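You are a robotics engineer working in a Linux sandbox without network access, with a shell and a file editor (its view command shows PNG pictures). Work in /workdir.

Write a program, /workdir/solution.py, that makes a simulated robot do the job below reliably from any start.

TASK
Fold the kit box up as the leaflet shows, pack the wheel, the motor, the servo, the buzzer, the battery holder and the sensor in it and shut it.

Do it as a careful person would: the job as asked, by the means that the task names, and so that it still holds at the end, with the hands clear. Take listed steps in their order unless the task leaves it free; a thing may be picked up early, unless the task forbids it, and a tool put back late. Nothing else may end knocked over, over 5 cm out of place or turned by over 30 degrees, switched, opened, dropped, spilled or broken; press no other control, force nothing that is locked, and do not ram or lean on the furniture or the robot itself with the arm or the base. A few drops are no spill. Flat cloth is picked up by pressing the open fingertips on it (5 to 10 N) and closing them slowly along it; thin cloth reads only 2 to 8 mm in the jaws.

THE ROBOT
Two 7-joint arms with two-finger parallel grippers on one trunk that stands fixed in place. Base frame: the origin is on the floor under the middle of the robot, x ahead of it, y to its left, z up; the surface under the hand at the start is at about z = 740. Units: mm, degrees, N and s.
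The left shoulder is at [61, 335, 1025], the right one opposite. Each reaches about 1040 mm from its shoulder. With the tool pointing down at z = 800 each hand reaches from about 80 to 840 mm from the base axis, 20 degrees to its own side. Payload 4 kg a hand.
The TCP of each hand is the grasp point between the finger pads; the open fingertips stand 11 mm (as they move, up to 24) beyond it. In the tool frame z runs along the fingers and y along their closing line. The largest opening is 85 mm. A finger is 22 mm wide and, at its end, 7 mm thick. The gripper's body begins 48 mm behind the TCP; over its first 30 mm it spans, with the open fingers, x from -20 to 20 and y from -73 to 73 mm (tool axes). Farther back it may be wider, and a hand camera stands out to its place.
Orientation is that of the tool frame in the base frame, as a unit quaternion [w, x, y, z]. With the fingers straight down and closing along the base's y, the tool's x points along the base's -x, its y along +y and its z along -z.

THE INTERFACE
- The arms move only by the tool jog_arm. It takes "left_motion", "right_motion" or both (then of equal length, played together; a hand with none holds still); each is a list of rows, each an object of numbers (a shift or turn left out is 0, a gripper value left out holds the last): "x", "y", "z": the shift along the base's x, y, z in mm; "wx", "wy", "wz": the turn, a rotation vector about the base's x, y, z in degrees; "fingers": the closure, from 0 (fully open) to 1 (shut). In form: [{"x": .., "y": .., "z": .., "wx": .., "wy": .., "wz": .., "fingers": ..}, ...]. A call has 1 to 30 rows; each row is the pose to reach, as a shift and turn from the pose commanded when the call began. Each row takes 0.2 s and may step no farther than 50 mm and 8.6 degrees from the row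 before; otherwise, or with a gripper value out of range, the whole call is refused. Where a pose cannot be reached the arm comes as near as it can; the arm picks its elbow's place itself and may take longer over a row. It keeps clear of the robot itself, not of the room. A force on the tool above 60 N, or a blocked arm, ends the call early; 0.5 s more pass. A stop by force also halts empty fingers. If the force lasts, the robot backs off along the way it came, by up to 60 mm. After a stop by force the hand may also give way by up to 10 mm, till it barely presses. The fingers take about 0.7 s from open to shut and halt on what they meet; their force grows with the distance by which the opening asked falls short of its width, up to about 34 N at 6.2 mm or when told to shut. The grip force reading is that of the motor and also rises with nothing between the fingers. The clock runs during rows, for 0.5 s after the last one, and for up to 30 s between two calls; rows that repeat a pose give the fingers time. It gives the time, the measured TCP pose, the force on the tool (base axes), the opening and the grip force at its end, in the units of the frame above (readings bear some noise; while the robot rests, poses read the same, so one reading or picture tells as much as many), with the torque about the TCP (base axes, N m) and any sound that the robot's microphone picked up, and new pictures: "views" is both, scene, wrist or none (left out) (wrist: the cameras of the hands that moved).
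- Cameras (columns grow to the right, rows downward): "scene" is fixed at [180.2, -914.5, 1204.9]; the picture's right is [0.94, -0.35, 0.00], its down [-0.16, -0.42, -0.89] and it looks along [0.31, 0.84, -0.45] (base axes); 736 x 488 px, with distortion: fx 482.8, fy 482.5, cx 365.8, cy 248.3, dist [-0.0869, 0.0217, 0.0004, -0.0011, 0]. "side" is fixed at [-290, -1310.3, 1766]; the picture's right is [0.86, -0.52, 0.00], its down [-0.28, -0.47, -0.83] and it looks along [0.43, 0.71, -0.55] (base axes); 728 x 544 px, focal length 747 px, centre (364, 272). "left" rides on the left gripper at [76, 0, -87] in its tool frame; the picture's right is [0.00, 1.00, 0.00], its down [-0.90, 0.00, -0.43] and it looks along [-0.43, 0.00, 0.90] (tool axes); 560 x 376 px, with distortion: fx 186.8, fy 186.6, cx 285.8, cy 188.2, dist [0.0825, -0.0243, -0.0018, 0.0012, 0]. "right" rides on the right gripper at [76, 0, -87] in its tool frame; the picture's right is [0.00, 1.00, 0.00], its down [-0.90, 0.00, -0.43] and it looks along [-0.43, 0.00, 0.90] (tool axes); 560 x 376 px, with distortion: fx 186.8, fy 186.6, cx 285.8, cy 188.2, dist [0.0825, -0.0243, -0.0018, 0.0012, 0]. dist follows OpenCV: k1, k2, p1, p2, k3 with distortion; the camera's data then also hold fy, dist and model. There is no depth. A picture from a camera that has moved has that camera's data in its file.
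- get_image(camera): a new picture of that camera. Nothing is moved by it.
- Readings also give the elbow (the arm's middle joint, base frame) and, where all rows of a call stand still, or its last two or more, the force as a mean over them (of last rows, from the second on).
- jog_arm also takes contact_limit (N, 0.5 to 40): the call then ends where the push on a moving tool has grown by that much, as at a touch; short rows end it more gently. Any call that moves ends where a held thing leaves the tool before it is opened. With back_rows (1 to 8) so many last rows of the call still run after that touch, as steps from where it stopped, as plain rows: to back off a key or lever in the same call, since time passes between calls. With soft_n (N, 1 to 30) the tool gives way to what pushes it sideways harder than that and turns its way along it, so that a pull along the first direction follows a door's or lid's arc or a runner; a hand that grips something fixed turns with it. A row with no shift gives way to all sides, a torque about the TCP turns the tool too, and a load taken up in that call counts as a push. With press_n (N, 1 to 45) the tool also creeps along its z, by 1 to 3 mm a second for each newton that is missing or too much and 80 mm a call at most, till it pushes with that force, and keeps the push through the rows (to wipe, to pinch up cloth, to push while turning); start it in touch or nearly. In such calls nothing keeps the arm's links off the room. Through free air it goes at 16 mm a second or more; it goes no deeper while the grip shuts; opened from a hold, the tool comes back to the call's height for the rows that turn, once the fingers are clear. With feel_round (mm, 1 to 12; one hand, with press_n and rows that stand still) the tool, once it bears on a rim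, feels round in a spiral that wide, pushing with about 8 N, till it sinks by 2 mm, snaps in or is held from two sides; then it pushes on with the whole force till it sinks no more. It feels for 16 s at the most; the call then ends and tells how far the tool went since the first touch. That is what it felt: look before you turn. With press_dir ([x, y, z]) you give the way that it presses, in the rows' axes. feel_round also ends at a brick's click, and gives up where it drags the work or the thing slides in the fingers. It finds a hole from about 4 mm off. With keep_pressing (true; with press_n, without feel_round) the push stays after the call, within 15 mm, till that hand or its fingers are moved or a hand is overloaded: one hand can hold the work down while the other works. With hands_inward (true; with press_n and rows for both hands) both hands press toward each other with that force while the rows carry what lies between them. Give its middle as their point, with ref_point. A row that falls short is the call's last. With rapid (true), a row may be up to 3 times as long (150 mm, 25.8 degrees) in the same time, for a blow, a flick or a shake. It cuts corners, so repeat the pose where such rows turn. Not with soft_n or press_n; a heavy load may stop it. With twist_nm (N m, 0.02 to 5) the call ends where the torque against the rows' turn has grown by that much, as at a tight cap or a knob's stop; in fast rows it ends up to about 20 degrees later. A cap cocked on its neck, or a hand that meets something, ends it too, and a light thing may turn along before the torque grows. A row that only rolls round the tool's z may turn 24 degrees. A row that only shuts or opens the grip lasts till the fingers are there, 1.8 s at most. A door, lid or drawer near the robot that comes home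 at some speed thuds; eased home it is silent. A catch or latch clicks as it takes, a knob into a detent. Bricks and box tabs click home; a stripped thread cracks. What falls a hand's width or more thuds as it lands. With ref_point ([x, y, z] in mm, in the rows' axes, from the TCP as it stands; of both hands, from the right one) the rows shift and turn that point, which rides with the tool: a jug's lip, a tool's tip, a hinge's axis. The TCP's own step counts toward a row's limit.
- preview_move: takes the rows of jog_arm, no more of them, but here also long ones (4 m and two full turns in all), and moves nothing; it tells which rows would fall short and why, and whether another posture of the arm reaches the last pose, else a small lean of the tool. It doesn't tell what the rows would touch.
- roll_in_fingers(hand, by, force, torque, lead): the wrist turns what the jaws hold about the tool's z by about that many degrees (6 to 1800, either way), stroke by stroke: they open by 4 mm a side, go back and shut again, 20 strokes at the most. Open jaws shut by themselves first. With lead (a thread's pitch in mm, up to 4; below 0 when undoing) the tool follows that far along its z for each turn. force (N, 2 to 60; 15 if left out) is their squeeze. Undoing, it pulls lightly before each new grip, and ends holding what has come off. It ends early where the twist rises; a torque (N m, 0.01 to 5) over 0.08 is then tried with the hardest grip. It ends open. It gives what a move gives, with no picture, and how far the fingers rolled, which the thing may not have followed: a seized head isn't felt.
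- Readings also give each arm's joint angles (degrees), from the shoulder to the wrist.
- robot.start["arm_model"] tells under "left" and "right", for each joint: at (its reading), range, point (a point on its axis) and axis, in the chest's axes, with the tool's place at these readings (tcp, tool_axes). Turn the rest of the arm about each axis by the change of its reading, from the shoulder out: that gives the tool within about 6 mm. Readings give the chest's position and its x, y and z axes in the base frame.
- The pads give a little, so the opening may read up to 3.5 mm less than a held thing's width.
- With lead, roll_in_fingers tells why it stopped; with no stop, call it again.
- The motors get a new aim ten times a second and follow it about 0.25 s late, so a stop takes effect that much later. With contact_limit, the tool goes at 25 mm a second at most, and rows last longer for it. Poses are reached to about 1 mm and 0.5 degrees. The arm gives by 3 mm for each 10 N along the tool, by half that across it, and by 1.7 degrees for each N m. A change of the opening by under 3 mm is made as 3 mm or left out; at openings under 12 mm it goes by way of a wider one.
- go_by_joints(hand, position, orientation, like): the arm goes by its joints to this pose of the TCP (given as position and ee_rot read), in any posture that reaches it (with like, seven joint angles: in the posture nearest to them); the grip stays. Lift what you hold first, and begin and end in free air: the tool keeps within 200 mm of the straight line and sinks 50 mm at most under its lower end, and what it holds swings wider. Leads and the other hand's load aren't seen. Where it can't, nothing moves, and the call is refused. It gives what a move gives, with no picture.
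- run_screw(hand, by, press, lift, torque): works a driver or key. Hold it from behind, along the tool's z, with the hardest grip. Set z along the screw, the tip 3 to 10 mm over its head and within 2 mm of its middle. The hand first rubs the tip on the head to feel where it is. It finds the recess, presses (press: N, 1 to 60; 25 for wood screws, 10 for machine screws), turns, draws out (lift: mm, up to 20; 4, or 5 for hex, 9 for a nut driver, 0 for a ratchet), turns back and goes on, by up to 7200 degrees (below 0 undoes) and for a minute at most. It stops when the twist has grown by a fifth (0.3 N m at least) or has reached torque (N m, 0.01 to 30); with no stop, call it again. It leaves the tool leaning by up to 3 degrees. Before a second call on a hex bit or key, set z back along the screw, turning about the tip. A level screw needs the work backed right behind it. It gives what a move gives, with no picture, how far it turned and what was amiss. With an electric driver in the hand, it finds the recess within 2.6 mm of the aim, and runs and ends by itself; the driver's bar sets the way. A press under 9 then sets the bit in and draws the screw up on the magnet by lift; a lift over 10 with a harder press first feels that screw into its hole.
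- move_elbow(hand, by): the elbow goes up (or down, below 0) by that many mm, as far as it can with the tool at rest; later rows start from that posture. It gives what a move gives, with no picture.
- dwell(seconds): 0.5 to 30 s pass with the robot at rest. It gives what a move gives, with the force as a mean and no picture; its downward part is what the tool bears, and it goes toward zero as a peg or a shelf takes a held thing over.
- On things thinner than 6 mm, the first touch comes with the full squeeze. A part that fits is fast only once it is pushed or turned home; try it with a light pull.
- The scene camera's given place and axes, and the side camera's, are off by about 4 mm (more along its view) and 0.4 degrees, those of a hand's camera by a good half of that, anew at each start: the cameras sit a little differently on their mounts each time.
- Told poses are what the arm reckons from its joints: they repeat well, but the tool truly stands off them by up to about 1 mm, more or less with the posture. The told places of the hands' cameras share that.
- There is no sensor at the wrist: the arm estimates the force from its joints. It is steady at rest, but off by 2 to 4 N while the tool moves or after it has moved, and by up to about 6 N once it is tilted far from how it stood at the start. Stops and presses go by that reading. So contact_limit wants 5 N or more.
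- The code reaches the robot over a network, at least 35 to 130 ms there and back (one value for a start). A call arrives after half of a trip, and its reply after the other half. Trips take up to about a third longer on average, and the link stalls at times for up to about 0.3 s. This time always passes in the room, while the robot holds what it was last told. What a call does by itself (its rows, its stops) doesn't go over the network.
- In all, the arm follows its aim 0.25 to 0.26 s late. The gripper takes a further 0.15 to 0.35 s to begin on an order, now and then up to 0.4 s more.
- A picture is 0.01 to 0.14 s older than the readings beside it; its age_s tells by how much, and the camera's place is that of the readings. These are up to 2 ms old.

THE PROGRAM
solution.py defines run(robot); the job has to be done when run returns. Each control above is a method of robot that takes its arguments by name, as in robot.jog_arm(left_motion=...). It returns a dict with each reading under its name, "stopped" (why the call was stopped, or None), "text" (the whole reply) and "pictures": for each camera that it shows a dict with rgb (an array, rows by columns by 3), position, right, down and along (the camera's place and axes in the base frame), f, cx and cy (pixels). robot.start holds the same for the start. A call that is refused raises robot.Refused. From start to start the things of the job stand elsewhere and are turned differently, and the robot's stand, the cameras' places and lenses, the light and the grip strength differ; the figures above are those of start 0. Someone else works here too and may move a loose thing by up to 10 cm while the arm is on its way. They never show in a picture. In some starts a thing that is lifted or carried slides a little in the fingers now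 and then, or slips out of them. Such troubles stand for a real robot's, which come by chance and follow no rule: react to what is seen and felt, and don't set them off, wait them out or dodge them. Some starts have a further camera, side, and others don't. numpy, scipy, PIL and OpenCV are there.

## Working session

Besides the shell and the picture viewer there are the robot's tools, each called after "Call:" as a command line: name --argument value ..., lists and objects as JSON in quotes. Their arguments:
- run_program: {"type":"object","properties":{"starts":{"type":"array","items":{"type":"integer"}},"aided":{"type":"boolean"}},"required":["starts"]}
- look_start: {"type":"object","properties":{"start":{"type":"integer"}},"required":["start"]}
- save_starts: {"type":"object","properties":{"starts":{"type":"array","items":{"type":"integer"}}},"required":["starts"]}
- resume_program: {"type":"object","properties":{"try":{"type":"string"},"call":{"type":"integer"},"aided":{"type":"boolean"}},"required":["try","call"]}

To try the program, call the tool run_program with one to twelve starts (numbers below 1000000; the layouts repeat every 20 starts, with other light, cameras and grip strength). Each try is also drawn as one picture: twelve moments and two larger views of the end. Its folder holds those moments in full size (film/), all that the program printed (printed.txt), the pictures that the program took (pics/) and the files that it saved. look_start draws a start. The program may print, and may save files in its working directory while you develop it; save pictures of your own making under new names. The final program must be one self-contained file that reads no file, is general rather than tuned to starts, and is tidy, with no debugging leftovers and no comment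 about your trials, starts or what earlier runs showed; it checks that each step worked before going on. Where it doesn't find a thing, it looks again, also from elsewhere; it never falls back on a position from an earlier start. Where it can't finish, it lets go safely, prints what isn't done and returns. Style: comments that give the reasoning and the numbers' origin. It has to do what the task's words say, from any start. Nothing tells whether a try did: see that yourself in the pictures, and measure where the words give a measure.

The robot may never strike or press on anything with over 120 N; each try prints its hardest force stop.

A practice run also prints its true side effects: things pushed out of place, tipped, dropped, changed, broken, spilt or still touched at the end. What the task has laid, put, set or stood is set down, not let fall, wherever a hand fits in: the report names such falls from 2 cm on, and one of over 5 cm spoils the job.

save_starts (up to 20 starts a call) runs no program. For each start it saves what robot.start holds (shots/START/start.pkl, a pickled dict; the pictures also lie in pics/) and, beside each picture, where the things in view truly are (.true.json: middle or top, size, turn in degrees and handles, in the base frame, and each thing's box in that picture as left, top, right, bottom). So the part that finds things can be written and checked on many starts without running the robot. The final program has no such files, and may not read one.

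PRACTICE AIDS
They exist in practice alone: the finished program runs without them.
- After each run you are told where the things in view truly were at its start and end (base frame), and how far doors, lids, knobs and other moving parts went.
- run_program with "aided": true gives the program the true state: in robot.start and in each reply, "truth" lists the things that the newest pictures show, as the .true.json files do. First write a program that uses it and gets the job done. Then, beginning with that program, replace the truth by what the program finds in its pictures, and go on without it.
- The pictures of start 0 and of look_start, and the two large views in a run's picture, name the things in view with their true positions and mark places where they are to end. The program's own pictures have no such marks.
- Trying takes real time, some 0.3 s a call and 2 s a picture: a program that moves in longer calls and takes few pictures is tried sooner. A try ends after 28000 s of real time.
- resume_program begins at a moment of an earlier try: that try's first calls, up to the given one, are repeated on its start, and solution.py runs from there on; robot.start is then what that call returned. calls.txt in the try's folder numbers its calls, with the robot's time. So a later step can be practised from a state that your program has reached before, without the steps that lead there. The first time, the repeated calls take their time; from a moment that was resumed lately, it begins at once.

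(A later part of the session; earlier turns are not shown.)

Call:
run_program --starts '[1001,11211,32,37,221,231,212,217,303,305,308,314]' --aided true

```text
start 1001: the program ran to its end; ended at 1135 s after 506 calls; force stops 0; side effects: none; picture: runs/102_start1001/film.png
truly, at the start (base frame, mm): kit box middle [423.0, -122.0, 741.0], turned 162.0 degrees; wheel middle [346.0, 313.0, 758.0], turned 53.0 degrees; kit box inside top [422.0, -124.0, 743.0], turned 162.0 degrees; motor middle [420.0, 260.0, 760.0], turned 145.0 degrees; servo middle [468.0, 323.0, 759.0], turned 140.0 degrees; buzzer middle [396.0, 381.0, 758.0], turned 138.0 degrees; battery holder middle [498.0, 202.0, 758.0], turned 141.0 degrees; sensor middle [545.0, 266.0, 758.0], turned 146.0 degrees; goods board middle [451.0, 287.0, 744.0], turned 53.0 degrees; kit box right side middle [305.0, -85.0, 741.0], turned to 0.0 degrees (shut 90.0, open 0.0); kit box right front ear middle [341.0, 27.0, 741.0], turned to -0.0 degrees (shut 90.0, open 0.0); kit box front wall middle [459.0, -9.0, 741.0], turned to -0.0 degrees (shut 90.0, open 0.0); kit box wall top middle [468.0, 19.0, 741.0], turned to -0.0 degrees (shut 90.0, open 0.0); kit box inner wall middle [476.0, 47.0, 741.0], turned to -0.0 degrees (shut 90.0, open 0.0); kit box right back ear middle [270.0, -197.0, 741.0], turned to 0.0 degrees (shut 90.0, open 0.0); kit box back wall middle [387.0, -235.0, 741.0], turned to -0.0 degrees (shut 90.0, open 0.0)
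truly, at the end (base frame, mm): kit box middle [459.0, -199.0, 741.0], turned -180.0 degrees; wheel middle [405.0, -224.0, 752.0], turned -37.0 degrees; kit box inside top [459.0, -201.0, 743.0], turned -180.0 degrees; motor middle [463.0, -160.0, 754.0], turned 90.0 degrees; servo middle [512.0, -226.0, 753.0], turned 179.0 degrees; buzzer middle [417.0, -153.0, 752.0], turned 88.0 degrees; battery holder middle [460.0, -238.0, 752.0], turned 90.0 degrees; sensor middle [506.0, -156.0, 752.0], turned 90.0 degrees; kit box right lid wing middle [367.0, -203.0, 772.0], turned to 90.8 degrees (shut 90.0, open 0.0); kit box right side middle [362.0, -199.0, 768.0], turned to 89.8 degrees (shut 90.0, open 0.0); kit box lid middle [459.0, -206.0, 793.0], turned to 93.1 degrees (shut 90.0, open 0.0); kit box right back ear middle [391.0, -288.0, 768.0], turned to 89.5 degrees (shut 90.0, open 0.0); kit box right front ear middle [391.0, -111.0, 768.0], turned to 89.6 degrees (shut 90.0, open 0.0); kit box wall top middle [459.0, -111.0, 794.0], turned to 94.4 degrees (shut 90.0, open 0.0); kit box back wall middle [459.0, -292.0, 768.0], turned to 87.7 degrees (shut 90.0, open 0.0); kit box lid flap middle [459.0, -119.0, 770.0], turned to 86.6 degrees (shut 90.0, open 0.0)
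truly, parts that move: kit box right side turns from 90 (shut) to 0 (open) degrees: 0 at the start, 0 to 147.7 on the way, 89.8 at the end; kit box right front ear turns from 90 (shut) to 0 (open) degrees: -0 at the start, -31.3 to 155.6 on the way, 89.6 at the end; kit box front wall turns from 90 (shut) to 0 (open) degrees: -0 at the start, -0 to 90.5 on the way, 89.5 at the end; kit box wall top turns from 90 (shut) to 0 (open) degrees: -0 at the start, -0.1 to 98.2 on the way, 94.4 at the end; kit box inner wall turns from 90 (shut) to 0 (open) degrees: -0 at the start, -0.8 to 109 on the way, 84.8 at the end; kit box right back ear turns from 90 (shut) to 0 (open) degrees: 0 at the start, -31.2 to 156.6 on the way, 89.5 at the end; kit box back wall turns from 90 (shut) to 0 (open) degrees: -0 at the start, -0 to 90.5 on the way, 87.7 at the end; kit box left back ear turns from 90 (shut) to 0 (open) degrees: 0 at the start, -57.7 to 155.9 on the way, 89.5 at the end

start 11211: the program ran to its end; ended at 1126 s after 487 calls; force stops 0; side effects: none; picture: runs/102_start11211/film.png
truly, at the start (base frame, mm): kit box middle [477.0, -134.0, 741.0], turned 159.0 degrees; wheel middle [501.0, 188.0, 758.0], turned 130.0 degrees; kit box inside top [476.0, -135.0, 743.0], turned 159.0 degrees; motor middle [570.0, 248.0, 760.0], turned -138.0 degrees; servo middle [520.0, 309.0, 759.0], turned -143.0 degrees; buzzer middle [447.0, 253.0, 758.0], turned -145.0 degrees; battery holder middle [644.0, 310.0, 758.0], turned -142.0 degrees; sensor middle [593.0, 371.0, 758.0], turned -137.0 degrees; kit box right front ear middle [404.0, 20.0, 741.0], turned to -0.0 degrees (shut 90.0, open 0.0); kit box right side middle [362.0, -90.0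, 741.0], turned to 0.0 degrees (shut 90.0, open 0.0); kit box front wall middle [519.0, -23.0, 741.0], turned to -0.0 degrees (shut 90.0, open 0.0); kit box wall top middle [530.0, 5.0, 741.0], turned to -0.0 degrees (shut 90.0, open 0.0); kit box inner wall middle [540.0, 32.0, 741.0], turned to -0.0 degrees (shut 90.0, open 0.0); goods board middle [551.0, 284.0, 744.0], turned 130.0 degrees; kit box right back ear middle [320.0, -200.0, 741.0], turned to 0.0 degrees (shut 90.0, open 0.0); kit box back wall middle [435.0, -244.0, 741.0], turned to -0.0 degrees (shut 90.0, open 0.0)
truly, at the end (base frame, mm): kit box middle [458.0, -201.0, 741.0], turned 179.0 degrees; wheel middle [404.0, -225.0, 752.0], turned 144.0 degrees; kit box inside top [458.0, -203.0, 743.0], turned 179.0 degrees; motor middle [462.0, -164.0, 754.0], turned 89.0 degrees; servo middle [510.0, -229.0, 753.0], turned 180.0 degrees; buzzer middle [417.0, -155.0, 752.0], turned 88.0 degrees; battery holder middle [457.0, -242.0, 752.0], turned 89.0 degrees; sensor middle [506.0, -160.0, 752.0], turned -91.0 degrees; kit box right lid wing middle [367.0, -204.0, 773.0], turned to 92.6 degrees (shut 90.0, open 0.0); kit box right side middle [361.0, -200.0, 768.0], turned to 89.8 degrees (shut 90.0, open 0.0); kit box lid middle [458.0, -209.0, 794.0], turned to 92.7 degrees (shut 90.0, open 0.0); kit box right back ear middle [390.0, -289.0, 768.0], turned to 89.5 degrees (shut 90.0, open 0.0); kit box wall top middle [459.0, -113.0, 794.0], turned to 94.2 degrees (shut 90.0, open 0.0); kit box back wall middle [457.0, -294.0, 768.0], turned to 87.6 degrees (shut 90.0, open 0.0); kit box lid flap middle [459.0, -121.0, 771.0], turned to 87.0 degrees (shut 90.0, open 0.0); kit box inner wall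 middle [459.0, -117.0, 768.0], turned to 85.0 degrees (shut 90.0, open 0.0)
truly, parts that move: kit box right front ear turns from 90 (shut) to 0 (open) degrees: -0 at the start, -34 to 156.7 on the way, 89.6 at the end; kit box right side turns from 90 (shut) to 0 (open) degrees: 0 at the start, 0 to 148.3 on the way, 89.8 at the end; kit box front wall turns from 90 (shut) to 0 (open) degrees: -0 at the start, -0 to 90.6 on the way, 89.5 at the end; kit box wall top turns from 90 (shut) to 0 (open) degrees: -0 at the start, -0.4 to 98.6 on the way, 94.2 at the end; kit box inner wall turns from 90 (shut) to 0 (open) degrees: -0 at the start, -1.3 to 108.9 on the way, 85 at the end; kit box right back ear turns from 90 (shut) to 0 (open) degrees: 0 at the start, -34 to 156.8 on the way, 89.5 at the end; kit box back wall turns from 90 (shut) to 0 (open) degrees: -0 at the start, -0 to 90.5 on the way, 87.6 at the end; kit box left back ear turns from 90 (shut) to 0 (open) degrees: 0 at the start, -45.1 to 155.7 on the way, 89.5 at the end

start 32: the program ran to its end; ended at 1185 s after 521 calls; force stops 0; side effects: none; picture: runs/102_start32/film.png
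truly, at the start (base frame, mm): kit box middle [398.0, -117.0, 741.0], turned 180.0 degrees; wheel middle [494.0, 358.0, 758.0], turned -68.0 degrees; kit box inside top [398.0, -119.0, 743.0], turned 180.0 degrees; motor middle [409.0, 323.0, 760.0], turned 24.0 degrees; servo middle [438.0, 249.0, 759.0], turned 19.0 degrees; buzzer middle [524.0, 280.0, 758.0], turned 17.0 degrees; battery holder middle [319.0, 288.0, 758.0], turned 20.0 degrees; sensor middle [349.0, 213.0, 758.0], turned 25.0 degrees; kit box front wall middle [398.0, 1.0, 741.0], turned to -0.0 degrees (shut 90.0, open 0.0); kit box left front ear middle [521.0, 0.0, 741.0], turned to -0.0 degrees (shut 90.0, open 0.0); kit box left side middle [522.0, -117.0, 741.0], turned to 0.0 degrees (shut 90.0, open 0.0); kit box wall top middle [399.0, 31.0, 741.0], turned to -0.0 degrees (shut 90.0, open 0.0); kit box inner wall middle [399.0, 60.0, 741.0], turned to -0.0 degrees (shut 90.0, open 0.0); box leaflet middle [702.0, -98.0, 873.0], turned -80.0 degrees; goods board middle [416.0, 283.0, 744.0], turned -68.0 degrees; kit box right front ear middle [275.0, 0.0, 741.0], turned to -0.0 degrees (shut 90.0, open 0.0)
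truly, at the end (base frame, mm): kit box middle [454.0, -193.0, 741.0], turned 179.0 degrees; wheel middle [399.0, -216.0, 752.0], turned -144.0 degrees; kit box inside top [454.0, -195.0, 743.0], turned 179.0 degrees; motor middle [458.0, -158.0, 754.0], turned -91.0 degrees; servo middle [506.0, -221.0, 753.0], turned -1.0 degrees; buzzer middle [412.0, -148.0, 752.0], turned -91.0 degrees; battery holder middle [455.0, -233.0, 752.0], turned -91.0 degrees; sensor middle [501.0, -150.0, 752.0], turned 88.0 degrees; kit box right lid wing middle [362.0, -195.0, 773.0], turned to 90.9 degrees (shut 90.0, open 0.0); kit box right side middle [357.0, -192.0, 768.0], turned to 89.6 degrees (shut 90.0, open 0.0); kit box lid middle [453.0, -200.0, 793.0], turned to 93.0 degrees (shut 90.0, open 0.0); kit box right back ear middle [385.0, -281.0, 768.0], turned to 89.5 degrees (shut 90.0, open 0.0); kit box right front ear middle [388.0, -104.0, 768.0], turned to 89.6 degrees (shut 90.0, open 0.0); kit box wall top middle [455.0, -105.0, 794.0], turned to 92.9 degrees (shut 90.0, open 0.0); kit box back wall middle [452.0, -286.0, 768.0], turned to 87.6 degrees (shut 90.0, open 0.0); kit box lid flap middle [455.0, -113.0, 770.0], turned to 86.7 degrees (shut 90.0, open 0.0)
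truly, parts that move: kit box front wall turns from 90 (shut) to 0 (open) degrees: -0 at the start, -0 to 90.5 on the way, 89.5 at the end; kit box left front ear turns from 90 (shut) to 0 (open) degrees: -0 at the start, -60.2 to 156 on the way, 89.6 at the end; kit box left side turns from 90 (shut) to 0 (open) degrees: 0 at the start, 0 to 155.4 on the way, 89.7 at the end; kit box wall top turns from 90 (shut) to 0 (open) degrees: -0 at the start, -0 to 98.1 on the way, 92.9 at the end; kit box inner wall turns from 90 (shut) to 0 (open) degrees: -0 at the start, -0 to 108.8 on the way, 86.3 at the end; kit box right front ear turns from 90 (shut) to 0 (open) degrees: -0 at the start, -35.8 to 156.4 on the way, 89.6 at the end; kit box back wall turns from 90 (shut) to 0 (open) degrees: -0 at the start, -0 to 90.5 on the way, 87.6 at the end; kit box left back ear turns from 90 (shut) to 0 (open) degrees: 0 at the start, -60.2 to 156.2 on the way, 89.5 at the end

start 37: the program ran to its end; ended at 2368 s after 807 calls; force stops 0; side effects: none; picture: runs/102_start37/film.png
truly, at the start (base frame, mm): kit box middle [458.0, -98.0, 741.0], turned -179.0 degrees; wheel middle [369.0, 191.0, 758.0], turned 88.0 degrees; kit box inside top [458.0, -100.0, 743.0], turned -179.0 degrees; motor middle [460.0, 190.0, 760.0], turned 180.0 degrees; servo middle [464.0, 269.0, 759.0], turned 175.0 degrees; buzzer middle [372.0, 275.0, 758.0], turned 173.0 degrees; battery holder middle [557.0, 186.0, 758.0], turned 176.0 degrees; sensor middle [560.0, 266.0, 758.0], turned -179.0 degrees; goods board middle [470.0, 229.0, 744.0], turned 88.0 degrees; kit box right front ear middle [332.0, 16.0, 741.0], turned to -0.0 degrees (shut 90.0,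 open 0.0); kit box right side middle [335.0, -101.0, 741.0], turned to 0.0 degrees (shut 90.0, open 0.0); kit box front wall middle [455.0, 20.0, 741.0], turned to -0.0 degrees (shut 90.0, open 0.0); kit box wall top middle [454.0, 50.0, 741.0], turned to -0.0 degrees (shut 90.0, open 0.0); kit box inner wall middle [454.0, 79.0, 741.0], turned to -0.0 degrees (shut 90.0, open 0.0); kit box right back ear middle [338.0, -219.0, 741.0], turned to 0.0 degrees (shut 90.0, open 0.0); kit box back wall middle [461.0, -217.0, 741.0], turned to -0.0 degrees (shut 90.0, open 0.0)
truly, at the end (base frame, mm): kit box middle [467.0, -329.0, 741.0], turned 167.0 degrees; wheel middle [409.0, -339.0, 752.0], turned 65.0 degrees; kit box inside top [467.0, -331.0, 743.0], turned 167.0 degrees; motor middle [467.0, 257.0, 760.0], turned 174.0 degrees; servo middle [438.0, 80.0, 750.0], turned 113.0 degrees; buzzer middle [373.0, 275.0, 758.0], turned 173.0 degrees; battery holder middle [461.0, -364.0, 752.0], turned 78.0 degrees; sensor middle [560.0, 266.0, 758.0], turned -179.0 degrees; kit box lid flap middle [403.0, -595.0, 886.0], turned to 58.9 degrees (shut 90.0, open 0.0); kit box wall top middle [488.0, -243.0, 794.0], turned to 91.6 degrees (shut 90.0, open 0.0); kit box right front ear middle [422.0, -227.0, 768.0], turned to 89.6 degrees (shut 90.0, open 0.0); kit box front wall middle [488.0, -240.0, 768.0], turned to 89.5 degrees (shut 90.0, open 0.0); kit box inner wall middle [487.0, -247.0, 768.0], turned to 87.7 degrees (shut 90.0, open 0.0); kit box left front ear middle [553.0, -259.0, 768.0], turned to 89.6 degrees (shut 90.0, open 0.0); kit box right side middle [373.0, -307.0, 768.0], turned to 89.5 degrees (shut 90.0, open 0.0); kit box left lid wing middle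 [509.0, -544.0, 828.0], turned to 92.4 degrees (shut 90.0, open 0.0)
truly, parts that move: kit box right front ear turns from 90 (shut) to 0 (open) degrees: -0 at the start, -27.9 to 155.6 on the way, 89.6 at the end; kit box right side turns from 90 (shut) to 0 (open) degrees: 0 at the start, 0 to 146.9 on the way, 89.5 at the end; kit box front wall turns from 90 (shut) to 0 (open) degrees: -0 at the start, -0 to 90.5 on the way, 89.5 at the end; kit box wall top turns from 90 (shut) to 0 (open) degrees: -0 at the start, -0 to 98.2 on the way, 91.6 at the end; kit box inner wall turns from 90 (shut) to 0 (open) degrees: -0 at the start, -0.8 to 109.5 on the way, 87.7 at the end; kit box right back ear turns from 90 (shut) to 0 (open) degrees: 0 at the start, -27.9 to 155.8 on the way, 89.8 at the end; kit box back wall turns from 90 (shut) to 0 (open) degrees: -0 at the start, -0 to 16.1 on the way, 15 at the end; kit box left side turns from 90 (shut) to 0 (open) degrees: 0 at the start, 0 to 152.6 on the way, 89.5 at the end

start 221: the program ran to its end; ended at 1107 s after 503 calls; force stops 0; side effects: none; picture: runs/102_start221/film.png
truly, at the start (base frame, mm): kit box middle [423.0, -122.0, 741.0], turned 162.0 degrees; wheel middle [346.0, 313.0, 758.0], turned 53.0 degrees; kit box inside top [422.0, -124.0, 743.0], turned 162.0 degrees; motor middle [420.0, 260.0, 760.0], turned 145.0 degrees; servo middle [468.0, 323.0, 759.0], turned 140.0 degrees; buzzer middle [396.0, 381.0, 758.0], turned 138.0 degrees; battery holder middle [498.0, 202.0, 758.0], turned 141.0 degrees; sensor middle [545.0, 266.0, 758.0], turned 146.0 degrees; kit box front wall middle [459.0, -9.0, 741.0], turned to -0.0 degrees (shut 90.0, open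 0.0); kit box wall top middle [468.0, 19.0, 741.0], turned to -0.0 degrees (shut 90.0, open 0.0); kit box inner wall middle [476.0, 47.0, 741.0], turned to -0.0 degrees (shut 90.0, open 0.0); kit box left front ear middle [576.0, -47.0, 741.0], turned to -0.0 degrees (shut 90.0, open 0.0); kit box right front ear middle [341.0, 27.0, 741.0], turned to -0.0 degrees (shut 90.0, open 0.0); kit box left side middle [540.0, -159.0, 741.0], turned to 0.0 degrees (shut 90.0, open 0.0); kit box right side middle [305.0, -85.0, 741.0], turned to 0.0 degrees (shut 90.0, open 0.0); goods board middle [451.0, 287.0, 744.0], turned 53.0 degrees
truly, at the end (base frame, mm): kit box middle [458.0, -197.0, 741.0], turned 180.0 degrees; wheel middle [404.0, -219.0, 752.0], turned -38.0 degrees; kit box inside top [458.0, -199.0, 743.0], turned 180.0 degrees; motor middle [461.0, -159.0, 754.0], turned 90.0 degrees; servo middle [512.0, -222.0, 753.0], turned 179.0 degrees; buzzer middle [416.0, -150.0, 752.0], turned 89.0 degrees; battery holder middle [458.0, -238.0, 752.0], turned 90.0 degrees; sensor middle [505.0, -152.0, 752.0], turned 90.0 degrees; kit box right lid wing middle [366.0, -201.0, 772.0], turned to 89.3 degrees (shut 90.0, open 0.0); kit box right side middle [361.0, -197.0, 768.0], turned to 89.5 degrees (shut 90.0, open 0.0); kit box lid middle [458.0, -204.0, 793.0], turned to 93.5 degrees (shut 90.0, open 0.0); kit box right back ear middle [391.0, -285.0, 768.0], turned to 89.5 degrees (shut 90.0, open 0.0); kit box wall top middle [458.0, -108.0, 794.0], turned to 91.0 degrees (shut 90.0, open 0.0); kit box back wall middle [458.0, -290.0, 768.0], turned to 87.7 degrees (shut 90.0, open 0.0); kit box lid flap middle [458.0, -117.0, 769.0], turned to 86.3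 degrees (shut 90.0, open 0.0); kit box inner wall middle [458.0, -112.0, 768.0], turned to 88.3 degrees (shut 90.0, open 0.0)
truly, parts that move: kit box front wall turns from 90 (shut) to 0 (open) degrees: -0 at the start, -0 to 90.5 on the way, 89.5 at the end; kit box wall top turns from 90 (shut) to 0 (open) degrees: -0 at the start, -0 to 98.4 on the way, 91 at the end; kit box inner wall turns from 90 (shut) to 0 (open) degrees: -0 at the start, -0 to 108.6 on the way, 88.3 at the end; kit box left front ear turns from 90 (shut) to 0 (open) degrees: -0 at the start, -57.2 to 157.1 on the way, 89.6 at the end; kit box right front ear turns from 90 (shut) to 0 (open) degrees: -0 at the start, -30.4 to 156.1 on the way, 89.6 at the end; kit box left side turns from 90 (shut) to 0 (open) degrees: 0 at the start, 0 to 154.5 on the way, 89.8 at the end; kit box right side turns from 90 (shut) to 0 (open) degrees: 0 at the start, 0 to 147.5 on the way, 89.5 at the end; kit box back wall turns from 90 (shut) to 0 (open) degrees: -0 at the start, -0 to 90.5 on the way, 87.7 at the end

start 231: the program ran to its end; ended at 1147 s after 485 calls; force stops 0; side effects: none; picture: runs/102_start231/film.png
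truly, at the start (base frame, mm): kit box middle [477.0, -133.0, 741.0], turned 159.0 degrees; wheel middle [500.0, 188.0, 758.0], turned 130.0 degrees; kit box inside top [476.0, -135.0, 743.0], turned 159.0 degrees; motor middle [570.0, 248.0, 760.0], turned -138.0 degrees; servo middle [519.0, 309.0, 759.0], turned -143.0 degrees; buzzer middle [447.0, 253.0, 758.0], turned -145.0 degrees; battery holder middle [644.0, 310.0, 758.0], turned -142.0 degrees; sensor middle [593.0, 371.0, 758.0], turned -137.0 degrees; kit box right front ear middle [404.0, 20.0, 741.0], turned to -0.0 degrees (shut 90.0, open 0.0); kit box right side middle [362.0, -90.0, 741.0], turned to 0.0 degrees (shut 90.0, open 0.0); kit box front wall middle [519.0, -23.0, 741.0], turned to -0.0 degrees (shut 90.0, open 0.0); kit box wall top middle [530.0, 5.0, 741.0], turned to -0.0 degrees (shut 90.0, open 0.0); goods board middle [551.0, 284.0, 744.0], turned 130.0 degrees; kit box inner wall middle [540.0, 32.0, 741.0], turned to -0.0 degrees (shut 90.0, open 0.0); kit box right back ear middle [320.0, -199.0, 741.0], turned to 0.0 degrees (shut 90.0, open 0.0); kit box back wall middle [435.0, -244.0, 741.0], turned to -0.0 degrees (shut 90.0, open 0.0)
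truly, at the end (base frame, mm): kit box middle [460.0, -198.0, 741.0], turned -180.0 degrees; wheel middle [407.0, -222.0, 752.0], turned 145.0 degrees; kit box inside top [460.0, -199.0, 743.0], turned -180.0 degrees; motor middle [465.0, -162.0, 754.0], turned -90.0 degrees; servo middle [513.0, -224.0, 753.0], turned -180.0 degrees; buzzer middle [419.0, -152.0, 752.0], turned 81.0 degrees; battery holder middle [460.0, -239.0, 752.0], turned 90.0 degrees; sensor middle [508.0, -155.0, 752.0], turned -90.0 degrees; kit box right lid wing middle [368.0, -202.0, 772.0], turned to 88.0 degrees (shut 90.0, open 0.0); kit box right side middle [364.0, -198.0, 768.0], turned to 89.8 degrees (shut 90.0, open 0.0); kit box lid middle [460.0, -205.0, 793.0], turned to 93.2 degrees (shut 90.0, open 0.0); kit box right back ear middle [393.0, -286.0, 768.0], turned to 89.5 degrees (shut 90.0, open 0.0); kit box right front ear middle [393.0, -109.0, 768.0], turned to 89.6 degrees (shut 90.0, open 0.0); kit box wall top middle [460.0, -109.0, 794.0], turned to 94.5 degrees (shut 90.0, open 0.0); kit box back wall middle [460.0, -290.0, 768.0], turned to 87.7 degrees (shut 90.0, open 0.0); kit box lid flap middle [460.0, -117.0, 770.0], turned to 86.6 degrees (shut 90.0, open 0.0)
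truly, parts that move: kit box right front ear turns from 90 (shut) to 0 (open) degrees: -0 at the start, -28.5 to 156.5 on the way, 89.6 at the end; kit box right side turns from 90 (shut) to 0 (open) degrees: 0 at the start, 0 to 147.1 on the way, 89.8 at the end; kit box front wall turns from 90 (shut) to 0 (open) degrees: -0 at the start, -0 to 90.6 on the way, 89.5 at the end; kit box wall top turns from 90 (shut) to 0 (open) degrees: -0 at the start, -0 to 98.5 on the way, 94.5 at the end; kit box inner wall turns from 90 (shut) to 0 (open) degrees: -0 at the start, -0.5 to 108.9 on the way, 84.7 at the end; kit box right back ear turns from 90 (shut) to 0 (open) degrees: 0 at the start, -28.4 to 156.3 on the way, 89.5 at the end; kit box back wall turns from 90 (shut) to 0 (open) degrees: -0 at the start, -0 to 90.5 on the way, 87.7 at the end; kit box left back ear turns from 90 (shut) to 0 (open) degrees: 0 at the start, -53.6 to 156 on the way, 89.5 at the end

start 212: the program ran to its end; ended at 1136 s after 504 calls; force stops 0; side effects: none; picture: runs/102_start212/film.png
truly, at the start (base frame, mm): kit box middle [398.0, -117.0, 741.0], turned 180.0 degrees; wheel middle [494.0, 358.0, 758.0], turned -68.0 degrees; kit box inside top [398.0, -119.0, 743.0], turned 180.0 degrees; motor middle [409.0, 323.0, 760.0], turned 24.0 degrees; servo middle [438.0, 249.0, 759.0], turned 19.0 degrees; buzzer middle [524.0, 280.0, 758.0], turned 17.0 degrees; battery holder middle [319.0, 288.0, 758.0], turned 20.0 degrees; sensor middle [349.0, 213.0, 758.0], turned 25.0 degrees; kit box front wall middle [398.0, 1.0, 741.0], turned to -0.0 degrees (shut 90.0, open 0.0); kit box wall top middle [399.0, 31.0, 741.0], turned to -0.0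 degrees (shut 90.0, open 0.0); goods board middle [416.0, 283.0, 744.0], turned -68.0 degrees; kit box inner wall middle [399.0, 60.0, 741.0], turned to -0.0 degrees (shut 90.0, open 0.0); kit box right front ear middle [275.0, 0.0, 741.0], turned to -0.0 degrees (shut 90.0, open 0.0); kit box right side middle [275.0, -117.0, 741.0], turned to 0.0 degrees (shut 90.0, open 0.0); kit box left front ear middle [521.0, 0.0, 741.0], turned to -0.0 degrees (shut 90.0, open 0.0); kit box left side middle [522.0, -117.0, 741.0], turned to 0.0 degrees (shut 90.0, open 0.0)
truly, at the end (base frame, mm): kit box middle [459.0, -201.0, 741.0], turned -180.0 degrees; wheel middle [404.0, -226.0, 752.0], turned -144.0 degrees; kit box inside top [459.0, -202.0, 743.0], turned -180.0 degrees; motor middle [463.0, -165.0, 754.0], turned -90.0 degrees; servo middle [512.0, -227.0, 753.0], turned 0.0 degrees; buzzer middle [417.0, -155.0, 752.0], turned -88.0 degrees; battery holder middle [458.0, -239.0, 752.0], turned -90.0 degrees; sensor middle [505.0, -157.0, 752.0], turned 90.0 degrees; kit box right lid wing middle [366.0, -205.0, 773.0], turned to 89.2 degrees (shut 90.0, open 0.0); kit box right side middle [362.0, -201.0, 768.0], turned to 89.7 degrees (shut 90.0, open 0.0); kit box lid middle [459.0, -208.0, 793.0], turned to 93.0 degrees (shut 90.0, open 0.0); kit box right back ear middle [392.0, -289.0, 768.0], turned to 89.5 degrees (shut 90.0, open 0.0); kit box right front ear middle [391.0, -113.0, 768.0], turned to 89.6 degrees (shut 90.0, open 0.0); kit box wall top middle [458.0, -112.0, 794.0], turned to 94.1 degrees (shut 90.0, open 0.0); kit box back wall middle [459.0, -293.0, 768.0], turned to 87.7 degrees (shut 90.0, open 0.0); kit box lid flap middle [458.0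, -120.0, 770.0], turned to 86.7 degrees (shut 90.0, open 0.0)
truly, parts that move: kit box front wall turns from 90 (shut) to 0 (open) degrees: -0 at the start, -0 to 90.5 on the way, 89.5 at the end; kit box wall top turns from 90 (shut) to 0 (open) degrees: -0 at the start, -0 to 98.5 on the way, 94.1 at the end; kit box inner wall turns from 90 (shut) to 0 (open) degrees: -0 at the start, -0 to 108.8 on the way, 85.1 at the end; kit box right front ear turns from 90 (shut) to 0 (open) degrees: -0 at the start, -36.3 to 156.1 on the way, 89.6 at the end; kit box right side turns from 90 (shut) to 0 (open) degrees: 0 at the start, 0 to 148.9 on the way, 89.7 at the end; kit box left front ear turns from 90 (shut) to 0 (open) degrees: -0 at the start, -55.4 to 156 on the way, 89.6 at the end; kit box left side turns from 90 (shut) to 0 (open) degrees: 0 at the start, 0 to 154 on the way, 89.9 at the end; kit box back wall turns from 90 (shut) to 0 (open) degrees: -0 at the start, -0 to 90.5 on the way, 87.7 at the end

start 217: the program ran to its end; ended at 1110 s after 503 calls; force stops 0; side effects: none; picture: runs/102_start217/film.png
truly, at the start (base frame, mm): kit box middle [458.0, -98.0, 741.0], turned -179.0 degrees; wheel middle [369.0, 191.0, 758.0], turned 88.0 degrees; kit box inside top [458.0, -100.0, 743.0], turned -179.0 degrees; motor middle [460.0, 190.0, 760.0], turned 180.0 degrees; servo middle [464.0, 269.0, 759.0], turned 175.0 degrees; buzzer middle [372.0, 275.0, 758.0], turned 173.0 degrees; battery holder middle [557.0, 186.0, 758.0], turned 176.0 degrees; sensor middle [560.0, 266.0, 758.0], turned -179.0 degrees; kit box left side middle [581.0, -95.0, 741.0], turned to 0.0 degrees (shut 90.0, open 0.0); goods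 board middle [470.0, 229.0, 744.0], turned 88.0 degrees; kit box left front ear middle [578.0, 22.0, 741.0], turned to -0.0 degrees (shut 90.0, open 0.0); kit box left back ear middle [584.0, -213.0, 741.0], turned to 0.0 degrees (shut 90.0, open 0.0); kit box front wall middle [455.0, 20.0, 741.0], turned to -0.0 degrees (shut 90.0, open 0.0); kit box back wall middle [461.0, -217.0, 741.0], turned to -0.0 degrees (shut 90.0, open 0.0); kit box wall top middle [454.0, 50.0, 741.0], turned to -0.0 degrees (shut 90.0, open 0.0); kit box inner wall middle [454.0, 79.0, 741.0], turned to -0.0 degrees (shut 90.0, open 0.0)
truly, at the end (base frame, mm): kit box middle [457.0, -195.0, 741.0], turned 180.0 degrees; wheel middle [404.0, -220.0, 752.0], turned 73.0 degrees; kit box inside top [457.0, -197.0, 743.0], turned 180.0 degrees; motor middle [461.0, -158.0, 754.0], turned 90.0 degrees; servo middle [510.0, -222.0, 753.0], turned -179.0 degrees; buzzer middle [416.0, -148.0, 752.0], turned 90.0 degrees; battery holder middle [459.0, -233.0, 752.0], turned 90.0 degrees; sensor middle [505.0, -150.0, 752.0], turned 90.0 degrees; kit box right lid wing middle [365.0, -199.0, 773.0], turned to 89.5 degrees (shut 90.0, open 0.0); kit box right side middle [360.0, -195.0, 768.0], turned to 89.5 degrees (shut 90.0, open 0.0); kit box lid middle [457.0, -202.0, 794.0], turned to 92.9 degrees (shut 90.0, open 0.0); kit box right back ear middle [389.0, -283.0, 768.0], turned to 89.5 degrees (shut 90.0, open 0.0); kit box right front ear middle [390.0, -106.0, 768.0], turned to 89.6 degrees (shut 90.0, open 0.0); kit box wall top middle [457.0, -107.0, 794.0], turned to 92.5 degrees (shut 90.0, open 0.0); kit box back wall middle [457.0, -288.0, 768.0], turned to 87.6 degrees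 (shut 90.0, open 0.0); kit box lid flap middle [457.0, -115.0, 771.0], turned to 86.8 degrees (shut 90.0, open 0.0)
truly, parts that move: kit box left side turns from 90 (shut) to 0 (open) degrees: 0 at the start, 0 to 152.4 on the way, 89.5 at the end; kit box left front ear turns from 90 (shut) to 0 (open) degrees: -0 at the start, -49.4 to 157.2 on the way, 89.6 at the end; kit box left back ear turns from 90 (shut) to 0 (open) degrees: 0 at the start, -49.4 to 156.8 on the way, 89.5 at the end; kit box front wall turns from 90 (shut) to 0 (open) degrees: -0 at the start, -0 to 90.6 on the way, 89.5 at the end; kit box back wall turns from 90 (shut) to 0 (open) degrees: -0 at the start, -0 to 90.5 on the way, 87.6 at the end; kit box wall top turns from 90 (shut) to 0 (open) degrees: -0 at the start, -0 to 98.8 on the way, 92.5 at the end; kit box inner wall turns from 90 (shut) to 0 (open) degrees: -0 at the start, -0.3 to 109 on the way, 86.7 at the end; kit box right back ear turns from 90 (shut) to 0 (open) degrees: 0 at the start, -35.2 to 156.3 on the way, 89.5 at the end

start 303: the program ran to its end; ended at 1118 s after 488 calls; force stops 0; side effects: none; picture: runs/102_start303/film.png
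truly, at the start (base frame, mm): kit box middle [512.0, -100.0, 741.0], turned -167.0 degrees; wheel middle [406.0, 249.0, 758.0], turned 89.0 degrees; kit box inside top [512.0, -102.0, 743.0], turned -167.0 degrees; motor middle [497.0, 249.0, 760.0], turned -179.0 degrees; servo middle [499.0, 328.0, 759.0], turned 176.0 degrees; buzzer middle [407.0, 333.0, 758.0], turned 174.0 degrees; battery holder middle [594.0, 248.0, 758.0], turned 177.0 degrees; sensor middle [595.0, 328.0, 758.0], turned -178.0 degrees; kit box left side middle [632.0, -73.0, 741.0], turned to 0.0 degrees (shut 90.0, open 0.0); kit box front wall middle [486.0, 15.0, 741.0], turned to -0.0 degrees (shut 90.0, open 0.0); kit box back wall middle [538.0, -215.0, 741.0], turned to -0.0 degrees (shut 90.0, open 0.0); kit box wall top middle [479.0, 45.0, 741.0], turned to -0.0 degrees (shut 90.0, open 0.0); kit box left front ear middle [606.0, 42.0, 741.0], turned to -0.0 degrees (shut 90.0, open 0.0); kit box right side middle [392.0, -127.0, 741.0], turned to 0.0 degrees (shut 90.0, open 0.0); kit box left back ear middle [658.0, -188.0, 741.0], turned to 0.0 degrees (shut 90.0, open 0.0); kit box inner wall middle [473.0, 73.0, 741.0], turned to -0.0 degrees (shut 90.0, open 0.0)
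truly, at the end (base frame, mm): kit box middle [459.0, -197.0, 741.0], turned -180.0 degrees; wheel middle [407.0, -222.0, 752.0], turned -1.0 degrees; kit box inside top [459.0, -199.0, 743.0], turned -180.0 degrees; motor middle [464.0, -160.0, 754.0], turned 90.0 degrees; servo middle [511.0, -225.0, 753.0], turned 180.0 degrees; buzzer middle [418.0, -151.0, 752.0], turned 92.0 degrees; battery holder middle [461.0, -236.0, 752.0], turned 90.0 degrees; sensor middle [508.0, -153.0, 752.0], turned 90.0 degrees; kit box right lid wing middle [368.0, -201.0, 772.0], turned to 93.5 degrees (shut 90.0, open 0.0); kit box right side middle [362.0, -197.0, 768.0], turned to 89.7 degrees (shut 90.0, open 0.0); kit box lid middle [459.0, -205.0, 793.0], turned to 93.2 degrees (shut 90.0, open 0.0); kit box right back ear middle [391.0, -286.0, 768.0], turned to 89.5 degrees (shut 90.0, open 0.0); kit box right front ear middle [391.0, -109.0, 768.0], turned to 89.6 degrees (shut 90.0, open 0.0); kit box wall top middle [459.0, -109.0, 794.0], turned to 93.4 degrees (shut 90.0, open 0.0); kit box back wall middle [459.0, -290.0, 768.0], turned to 87.7 degrees (shut 90.0, open 0.0); kit box lid flap middle [459.0, -117.0, 770.0], turned to 86.5 degrees (shut 90.0, open 0.0)
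truly, parts that move: kit box left side turns from 90 (shut) to 0 (open) degrees: 0 at the start, 0 to 150.5 on the way, 89.7 at the end; kit box front wall turns from 90 (shut) to 0 (open) degrees: -0 at the start, -0 to 90.6 on the way, 89.5 at the end; kit box back wall turns from 90 (shut) to 0 (open) degrees: -0 at the start, -0 to 90.5 on the way, 87.7 at the end; kit box wall top turns from 90 (shut) to 0 (open) degrees: -0 at the start, -0.3 to 98.2 on the way, 93.4 at the end; kit box left front ear turns from 90 (shut) to 0 (open) degrees: -0 at the start, -42.3 to 156.9 on the way, 89.6 at the end; kit box right side turns from 90 (shut) to 0 (open) degrees: 0 at the start, 0 to 148.1 on the way, 89.7 at the end; kit box left back ear turns from 90 (shut) to 0 (open) degrees: 0 at the start, -42.3 to 155.9 on the way, 89.5 at the end; kit box inner wall turns from 90 (shut) to 0 (open) degrees: -0 at the start, -1.3 to 108.1 on the way, 85.8 at the end

start 305: the program ran to its end; ended at 1151 s after 504 calls; force stops 0; side effects: none; picture: runs/102_start305/film.png
truly, at the start (base frame, mm): kit box middle [447.0, -119.0, 741.0], turned 173.0 degrees; wheel middle [591.0, 248.0, 758.0], turned -94.0 degrees; kit box inside top [447.0, -121.0, 743.0], turned 173.0 degrees; motor middle [500.0, 252.0, 760.0], turned -2.0 degrees; servo middle [494.0, 173.0, 759.0], turned -7.0 degrees; buzzer middle [585.0, 164.0, 758.0], turned -9.0 degrees; battery holder middle [403.0, 259.0, 758.0], turned -6.0 degrees; sensor middle [398.0, 179.0, 758.0], turned -1.0 degrees; kit box left side middle [570.0, -133.0, 741.0], turned to 0.0 degrees (shut 90.0, open 0.0); kit box left back ear middle [556.0, -250.0, 741.0], turned to 0.0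 degrees (shut 90.0, open 0.0); kit box back wall middle [434.0, -236.0, 741.0], turned to -0.0 degrees (shut 90.0, open 0.0); kit box left front ear middle [583.0, -16.0, 741.0], turned to -0.0 degrees (shut 90.0, open 0.0); kit box front wall middle [461.0, -1.0, 741.0], turned to -0.0 degrees (shut 90.0, open 0.0); box leaflet middle [780.0, -189.0, 873.0], turned -93.0 degrees; kit box wall top middle [464.0, 28.0, 741.0], turned to -0.0 degrees (shut 90.0, open 0.0); kit box right side middle [325.0, -105.0, 741.0], turned to 0.0 degrees (shut 90.0, open 0.0)
truly, at the end (base frame, mm): kit box middle [458.0, -198.0, 741.0], turned -179.0 degrees; wheel middle [405.0, -223.0, 752.0], turned -108.0 degrees; kit box inside top [458.0, -200.0, 743.0], turned -179.0 degrees; motor middle [463.0, -162.0, 754.0], turned -89.0 degrees; servo middle [512.0, -224.0, 753.0], turned 0.0 degrees; buzzer middle [417.0, -153.0, 752.0], turned -91.0 degrees; battery holder middle [460.0, -237.0, 752.0], turned -90.0 degrees; sensor middle [506.0, -154.0, 752.0], turned -89.0 degrees; kit box right lid wing middle [366.0, -203.0, 773.0], turned to 88.0 degrees (shut 90.0, open 0.0); kit box right side middle [362.0, -199.0, 768.0], turned to 89.7 degrees (shut 90.0, open 0.0); kit box lid middle [458.0, -205.0, 793.0], turned to 93.0 degrees (shut 90.0, open 0.0); kit box right back ear middle [392.0, -287.0, 768.0], turned to 89.5 degrees (shut 90.0, open 0.0); kit box right front ear middle [390.0, -110.0, 768.0], turned to 89.6 degrees (shut 90.0, open 0.0); kit box wall top middle [457.0, -109.0, 794.0], turned to 94.3 degrees (shut 90.0, open 0.0); kit box back wall middle [459.0, -291.0, 768.0], turned to 87.7 degrees (shut 90.0, open 0.0); kit box lid flap middle [457.0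, -118.0, 770.0], turned to 86.8 degrees (shut 90.0, open 0.0)
truly, parts that move: kit box left side turns from 90 (shut) to 0 (open) degrees: 0 at the start, 0 to 152.8 on the way, 89.8 at the end; kit box left back ear turns from 90 (shut) to 0 (open) degrees: 0 at the start, -51 to 156.5 on the way, 89.5 at the end; kit box back wall turns from 90 (shut) to 0 (open) degrees: -0 at the start, -0 to 90.5 on the way, 87.7 at the end; kit box left front ear turns from 90 (shut) to 0 (open) degrees: -0 at the start, -51.1 to 156.1 on the way, 89.6 at the end; kit box front wall turns from 90 (shut) to 0 (open) degrees: -0 at the start, -0 to 90.5 on the way, 89.5 at the end; kit box wall top turns from 90 (shut) to 0 (open) degrees: -0 at the start, -0.1 to 98.2 on the way, 94.3 at the end; kit box right side turns from 90 (shut) to 0 (open) degrees: 0 at the start, 0 to 148.3 on the way, 89.7 at the end; kit box right back ear turns from 90 (shut) to 0 (open) degrees: 0 at the start, -33.9 to 155.8 on the way, 89.5 at the end

start 308: the program ran to its end; ended at 1133 s after 504 calls; force stops 0; side effects: none; picture: runs/102_start308/film.png
truly, at the start (base frame, mm): kit box middle [527.0, -113.0, 741.0], turned -175.0 degrees; wheel middle [414.0, 268.0, 758.0], turned 69.0 degrees; kit box inside top [528.0, -115.0, 743.0], turned -175.0 degrees; motor middle [500.0, 237.0, 760.0], turned 161.0 degrees; servo middle [528.0, 311.0, 759.0], turned 156.0 degrees; buzzer middle [443.0, 346.0, 758.0], turned 154.0 degrees; battery holder middle [590.0, 204.0, 758.0], turned 157.0 degrees; sensor middle [618.0, 278.0, 758.0], turned 162.0 degrees; kit box right front ear middle [395.0, -6.0, 741.0], turned to -0.0 degrees (shut 90.0,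 open 0.0); kit box right side middle [405.0, -123.0, 741.0], turned to 0.0 degrees (shut 90.0, open 0.0); kit box front wall middle [518.0, 5.0, 741.0], turned to -0.0 degrees (shut 90.0, open 0.0); kit box wall top middle [515.0, 35.0, 741.0], turned to -0.0 degrees (shut 90.0, open 0.0); goods board middle [522.0, 272.0, 744.0], turned 69.0 degrees; kit box inner wall middle [513.0, 64.0, 741.0], turned to -0.0 degrees (shut 90.0, open 0.0); kit box right back ear middle [414.0, -240.0, 741.0], turned to 0.0 degrees (shut 90.0, open 0.0); kit box back wall middle [537.0, -231.0, 741.0], turned to -0.0 degrees (shut 90.0, open 0.0)
truly, at the end (base frame, mm): kit box middle [461.0, -197.0, 741.0], turned -180.0 degrees; wheel middle [406.0, -222.0, 752.0], turned -35.0 degrees; kit box inside top [461.0, -199.0, 743.0], turned -180.0 degrees; motor middle [465.0, -158.0, 754.0], turned 91.0 degrees; servo middle [514.0, -224.0, 753.0], turned -179.0 degrees; buzzer middle [419.0, -151.0, 752.0], turned 91.0 degrees; battery holder middle [462.0, -236.0, 752.0], turned 91.0 degrees; sensor middle [508.0, -154.0, 752.0], turned 91.0 degrees; kit box right lid wing middle [369.0, -201.0, 773.0], turned to 88.0 degrees (shut 90.0, open 0.0); kit box right side middle [365.0, -198.0, 768.0], turned to 89.6 degrees (shut 90.0, open 0.0); kit box lid middle [462.0, -204.0, 794.0], turned to 92.9 degrees (shut 90.0, open 0.0); kit box right back ear middle [395.0, -286.0, 768.0], turned to 89.5 degrees (shut 90.0, open 0.0); kit box right front ear middle [393.0, -109.0, 768.0], turned to 89.6 degrees (shut 90.0, open 0.0); kit box wall top middle [461.0, -108.0, 794.0], turned to 93.0 degrees (shut 90.0, open 0.0); kit box back wall middle [462.0, -290.0, 768.0], turned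 to 87.6 degrees (shut 90.0, open 0.0); kit box lid flap middle [461.0, -117.0, 771.0], turned to 86.9 degrees (shut 90.0, open 0.0)
truly, parts that move: kit box right front ear turns from 90 (shut) to 0 (open) degrees: -0 at the start, -32.1 to 156.5 on the way, 89.6 at the end; kit box right side turns from 90 (shut) to 0 (open) degrees: 0 at the start, 0 to 147.9 on the way, 89.6 at the end; kit box front wall turns from 90 (shut) to 0 (open) degrees: -0 at the start, -0 to 90.6 on the way, 89.5 at the end; kit box wall top turns from 90 (shut) to 0 (open) degrees: -0 at the start, -0 to 98.2 on the way, 93 at the end; kit box inner wall turns from 90 (shut) to 0 (open) degrees: -0 at the start, -0.6 to 109 on the way, 86.3 at the end; kit box right back ear turns from 90 (shut) to 0 (open) degrees: 0 at the start, -32.1 to 156.5 on the way, 89.5 at the end; kit box back wall turns from 90 (shut) to 0 (open) degrees: -0 at the start, -0 to 90.5 on the way, 87.6 at the end; kit box left back ear turns from 90 (shut) to 0 (open) degrees: 0 at the start, -43.8 to 155.7 on the way, 89.5 at the end

start 314: the program ran to its end; ended at 1134 s after 509 calls; force stops 0; side effects: none; picture: runs/102_start314/film.png
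truly, at the start (base frame, mm): kit box middle [441.0, -39.0, 741.0], turned -173.0 degrees; wheel middle [552.0, 321.0, 758.0], turned -144.0 degrees; kit box inside top [441.0, -41.0, 743.0], turned -173.0 degrees; motor middle [497.0, 394.0, 760.0], turned -52.0 degrees; servo middle [433.0, 348.0, 759.0], turned -57.0 degrees; buzzer middle [484.0, 272.0, 758.0], turned -59.0 degrees; battery holder middle [440.0, 472.0, 758.0], turned -56.0 degrees; sensor middle [376.0, 425.0, 758.0], turned -51.0 degrees; kit box front wall middle [427.0, 78.0, 741.0], turned to -0.0 degrees (shut 90.0, open 0.0); kit box right front ear middle [305.0, 63.0, 741.0], turned to -0.0 degrees (shut 90.0, open 0.0); kit box right side middle [318.0, -54.0, 741.0], turned to 0.0 degrees (shut 90.0, open 0.0); kit box wall top middle [423.0, 108.0, 741.0], turned to -0.0 degrees (shut 90.0, open 0.0); kit box inner wall middle [420.0, 137.0, 741.0], turned to -0.0 degrees (shut 90.0, open 0.0); goods board middle [460.0, 377.0, 744.0], turned -144.0 degrees; kit box back wall middle [455.0, -157.0, 741.0], turned to -0.0 degrees (shut 90.0, open 0.0); kit box right back ear middle [333.0, -171.0, 741.0], turned to 0.0 degrees (shut 90.0, open 0.0)
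truly, at the end (base frame, mm): kit box middle [459.0, -197.0, 741.0], turned 178.0 degrees; wheel middle [405.0, -220.0, 752.0], turned -146.0 degrees; kit box inside top [459.0, -198.0, 743.0], turned 178.0 degrees; motor middle [464.0, -162.0, 754.0], turned -92.0 degrees; servo middle [511.0, -225.0, 753.0], turned 177.0 degrees; buzzer middle [417.0, -150.0, 752.0], turned -94.0 degrees; battery holder middle [457.0, -236.0, 752.0], turned -91.0 degrees; sensor middle [507.0, -155.0, 752.0], turned -91.0 degrees; kit box right lid wing middle [367.0, -198.0, 773.0], turned to 91.4 degrees (shut 90.0, open 0.0); kit box right side middle [362.0, -194.0, 768.0], turned to 89.7 degrees (shut 90.0, open 0.0); kit box lid middle [459.0, -204.0, 793.0], turned to 93.0 degrees (shut 90.0, open 0.0); kit box right back ear middle [389.0, -283.0, 768.0], turned to 89.5 degrees (shut 90.0, open 0.0); kit box right front ear middle [394.0, -107.0, 768.0], turned to 89.6 degrees (shut 90.0, open 0.0); kit box wall top middle [461.0, -108.0, 794.0], turned to 93.9 degrees (shut 90.0, open 0.0); kit box back wall middle [457.0, -289.0, 768.0], turned to 87.7 degrees (shut 90.0, open 0.0); kit box lid flap middle [461.0, -117.0, 770.0], turned to 86.7 degrees (shut 90.0, open 0.0)
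truly, parts that move: kit box front wall turns from 90 (shut) to 0 (open) degrees: -0 at the start, -0 to 90.6 on the way, 89.5 at the end; kit box right front ear turns from 90 (shut) to 0 (open) degrees: -0 at the start, -32 to 156.6 on the way, 89.6 at the end; kit box right side turns from 90 (shut) to 0 (open) degrees: 0 at the start, 0 to 147.9 on the way, 89.7 at the end; kit box wall top turns from 90 (shut) to 0 (open) degrees: -0 at the start, -0 to 98.4 on the way, 93.9 at the end; kit box inner wall turns from 90 (shut) to 0 (open) degrees: -0 at the start, -0.8 to 109.4 on the way, 85.4 at the end; kit box back wall turns from 90 (shut) to 0 (open) degrees: -0 at the start, -0 to 90.5 on the way, 87.7 at the end; kit box right back ear turns from 90 (shut) to 0 (open) degrees: 0 at the start, -32 to 156.5 on the way, 89.5 at the end; kit box left back ear turns from 90 (shut) to 0 (open) degrees: 0 at the start, -52.6 to 156 on the way, 89.5 at the end
```

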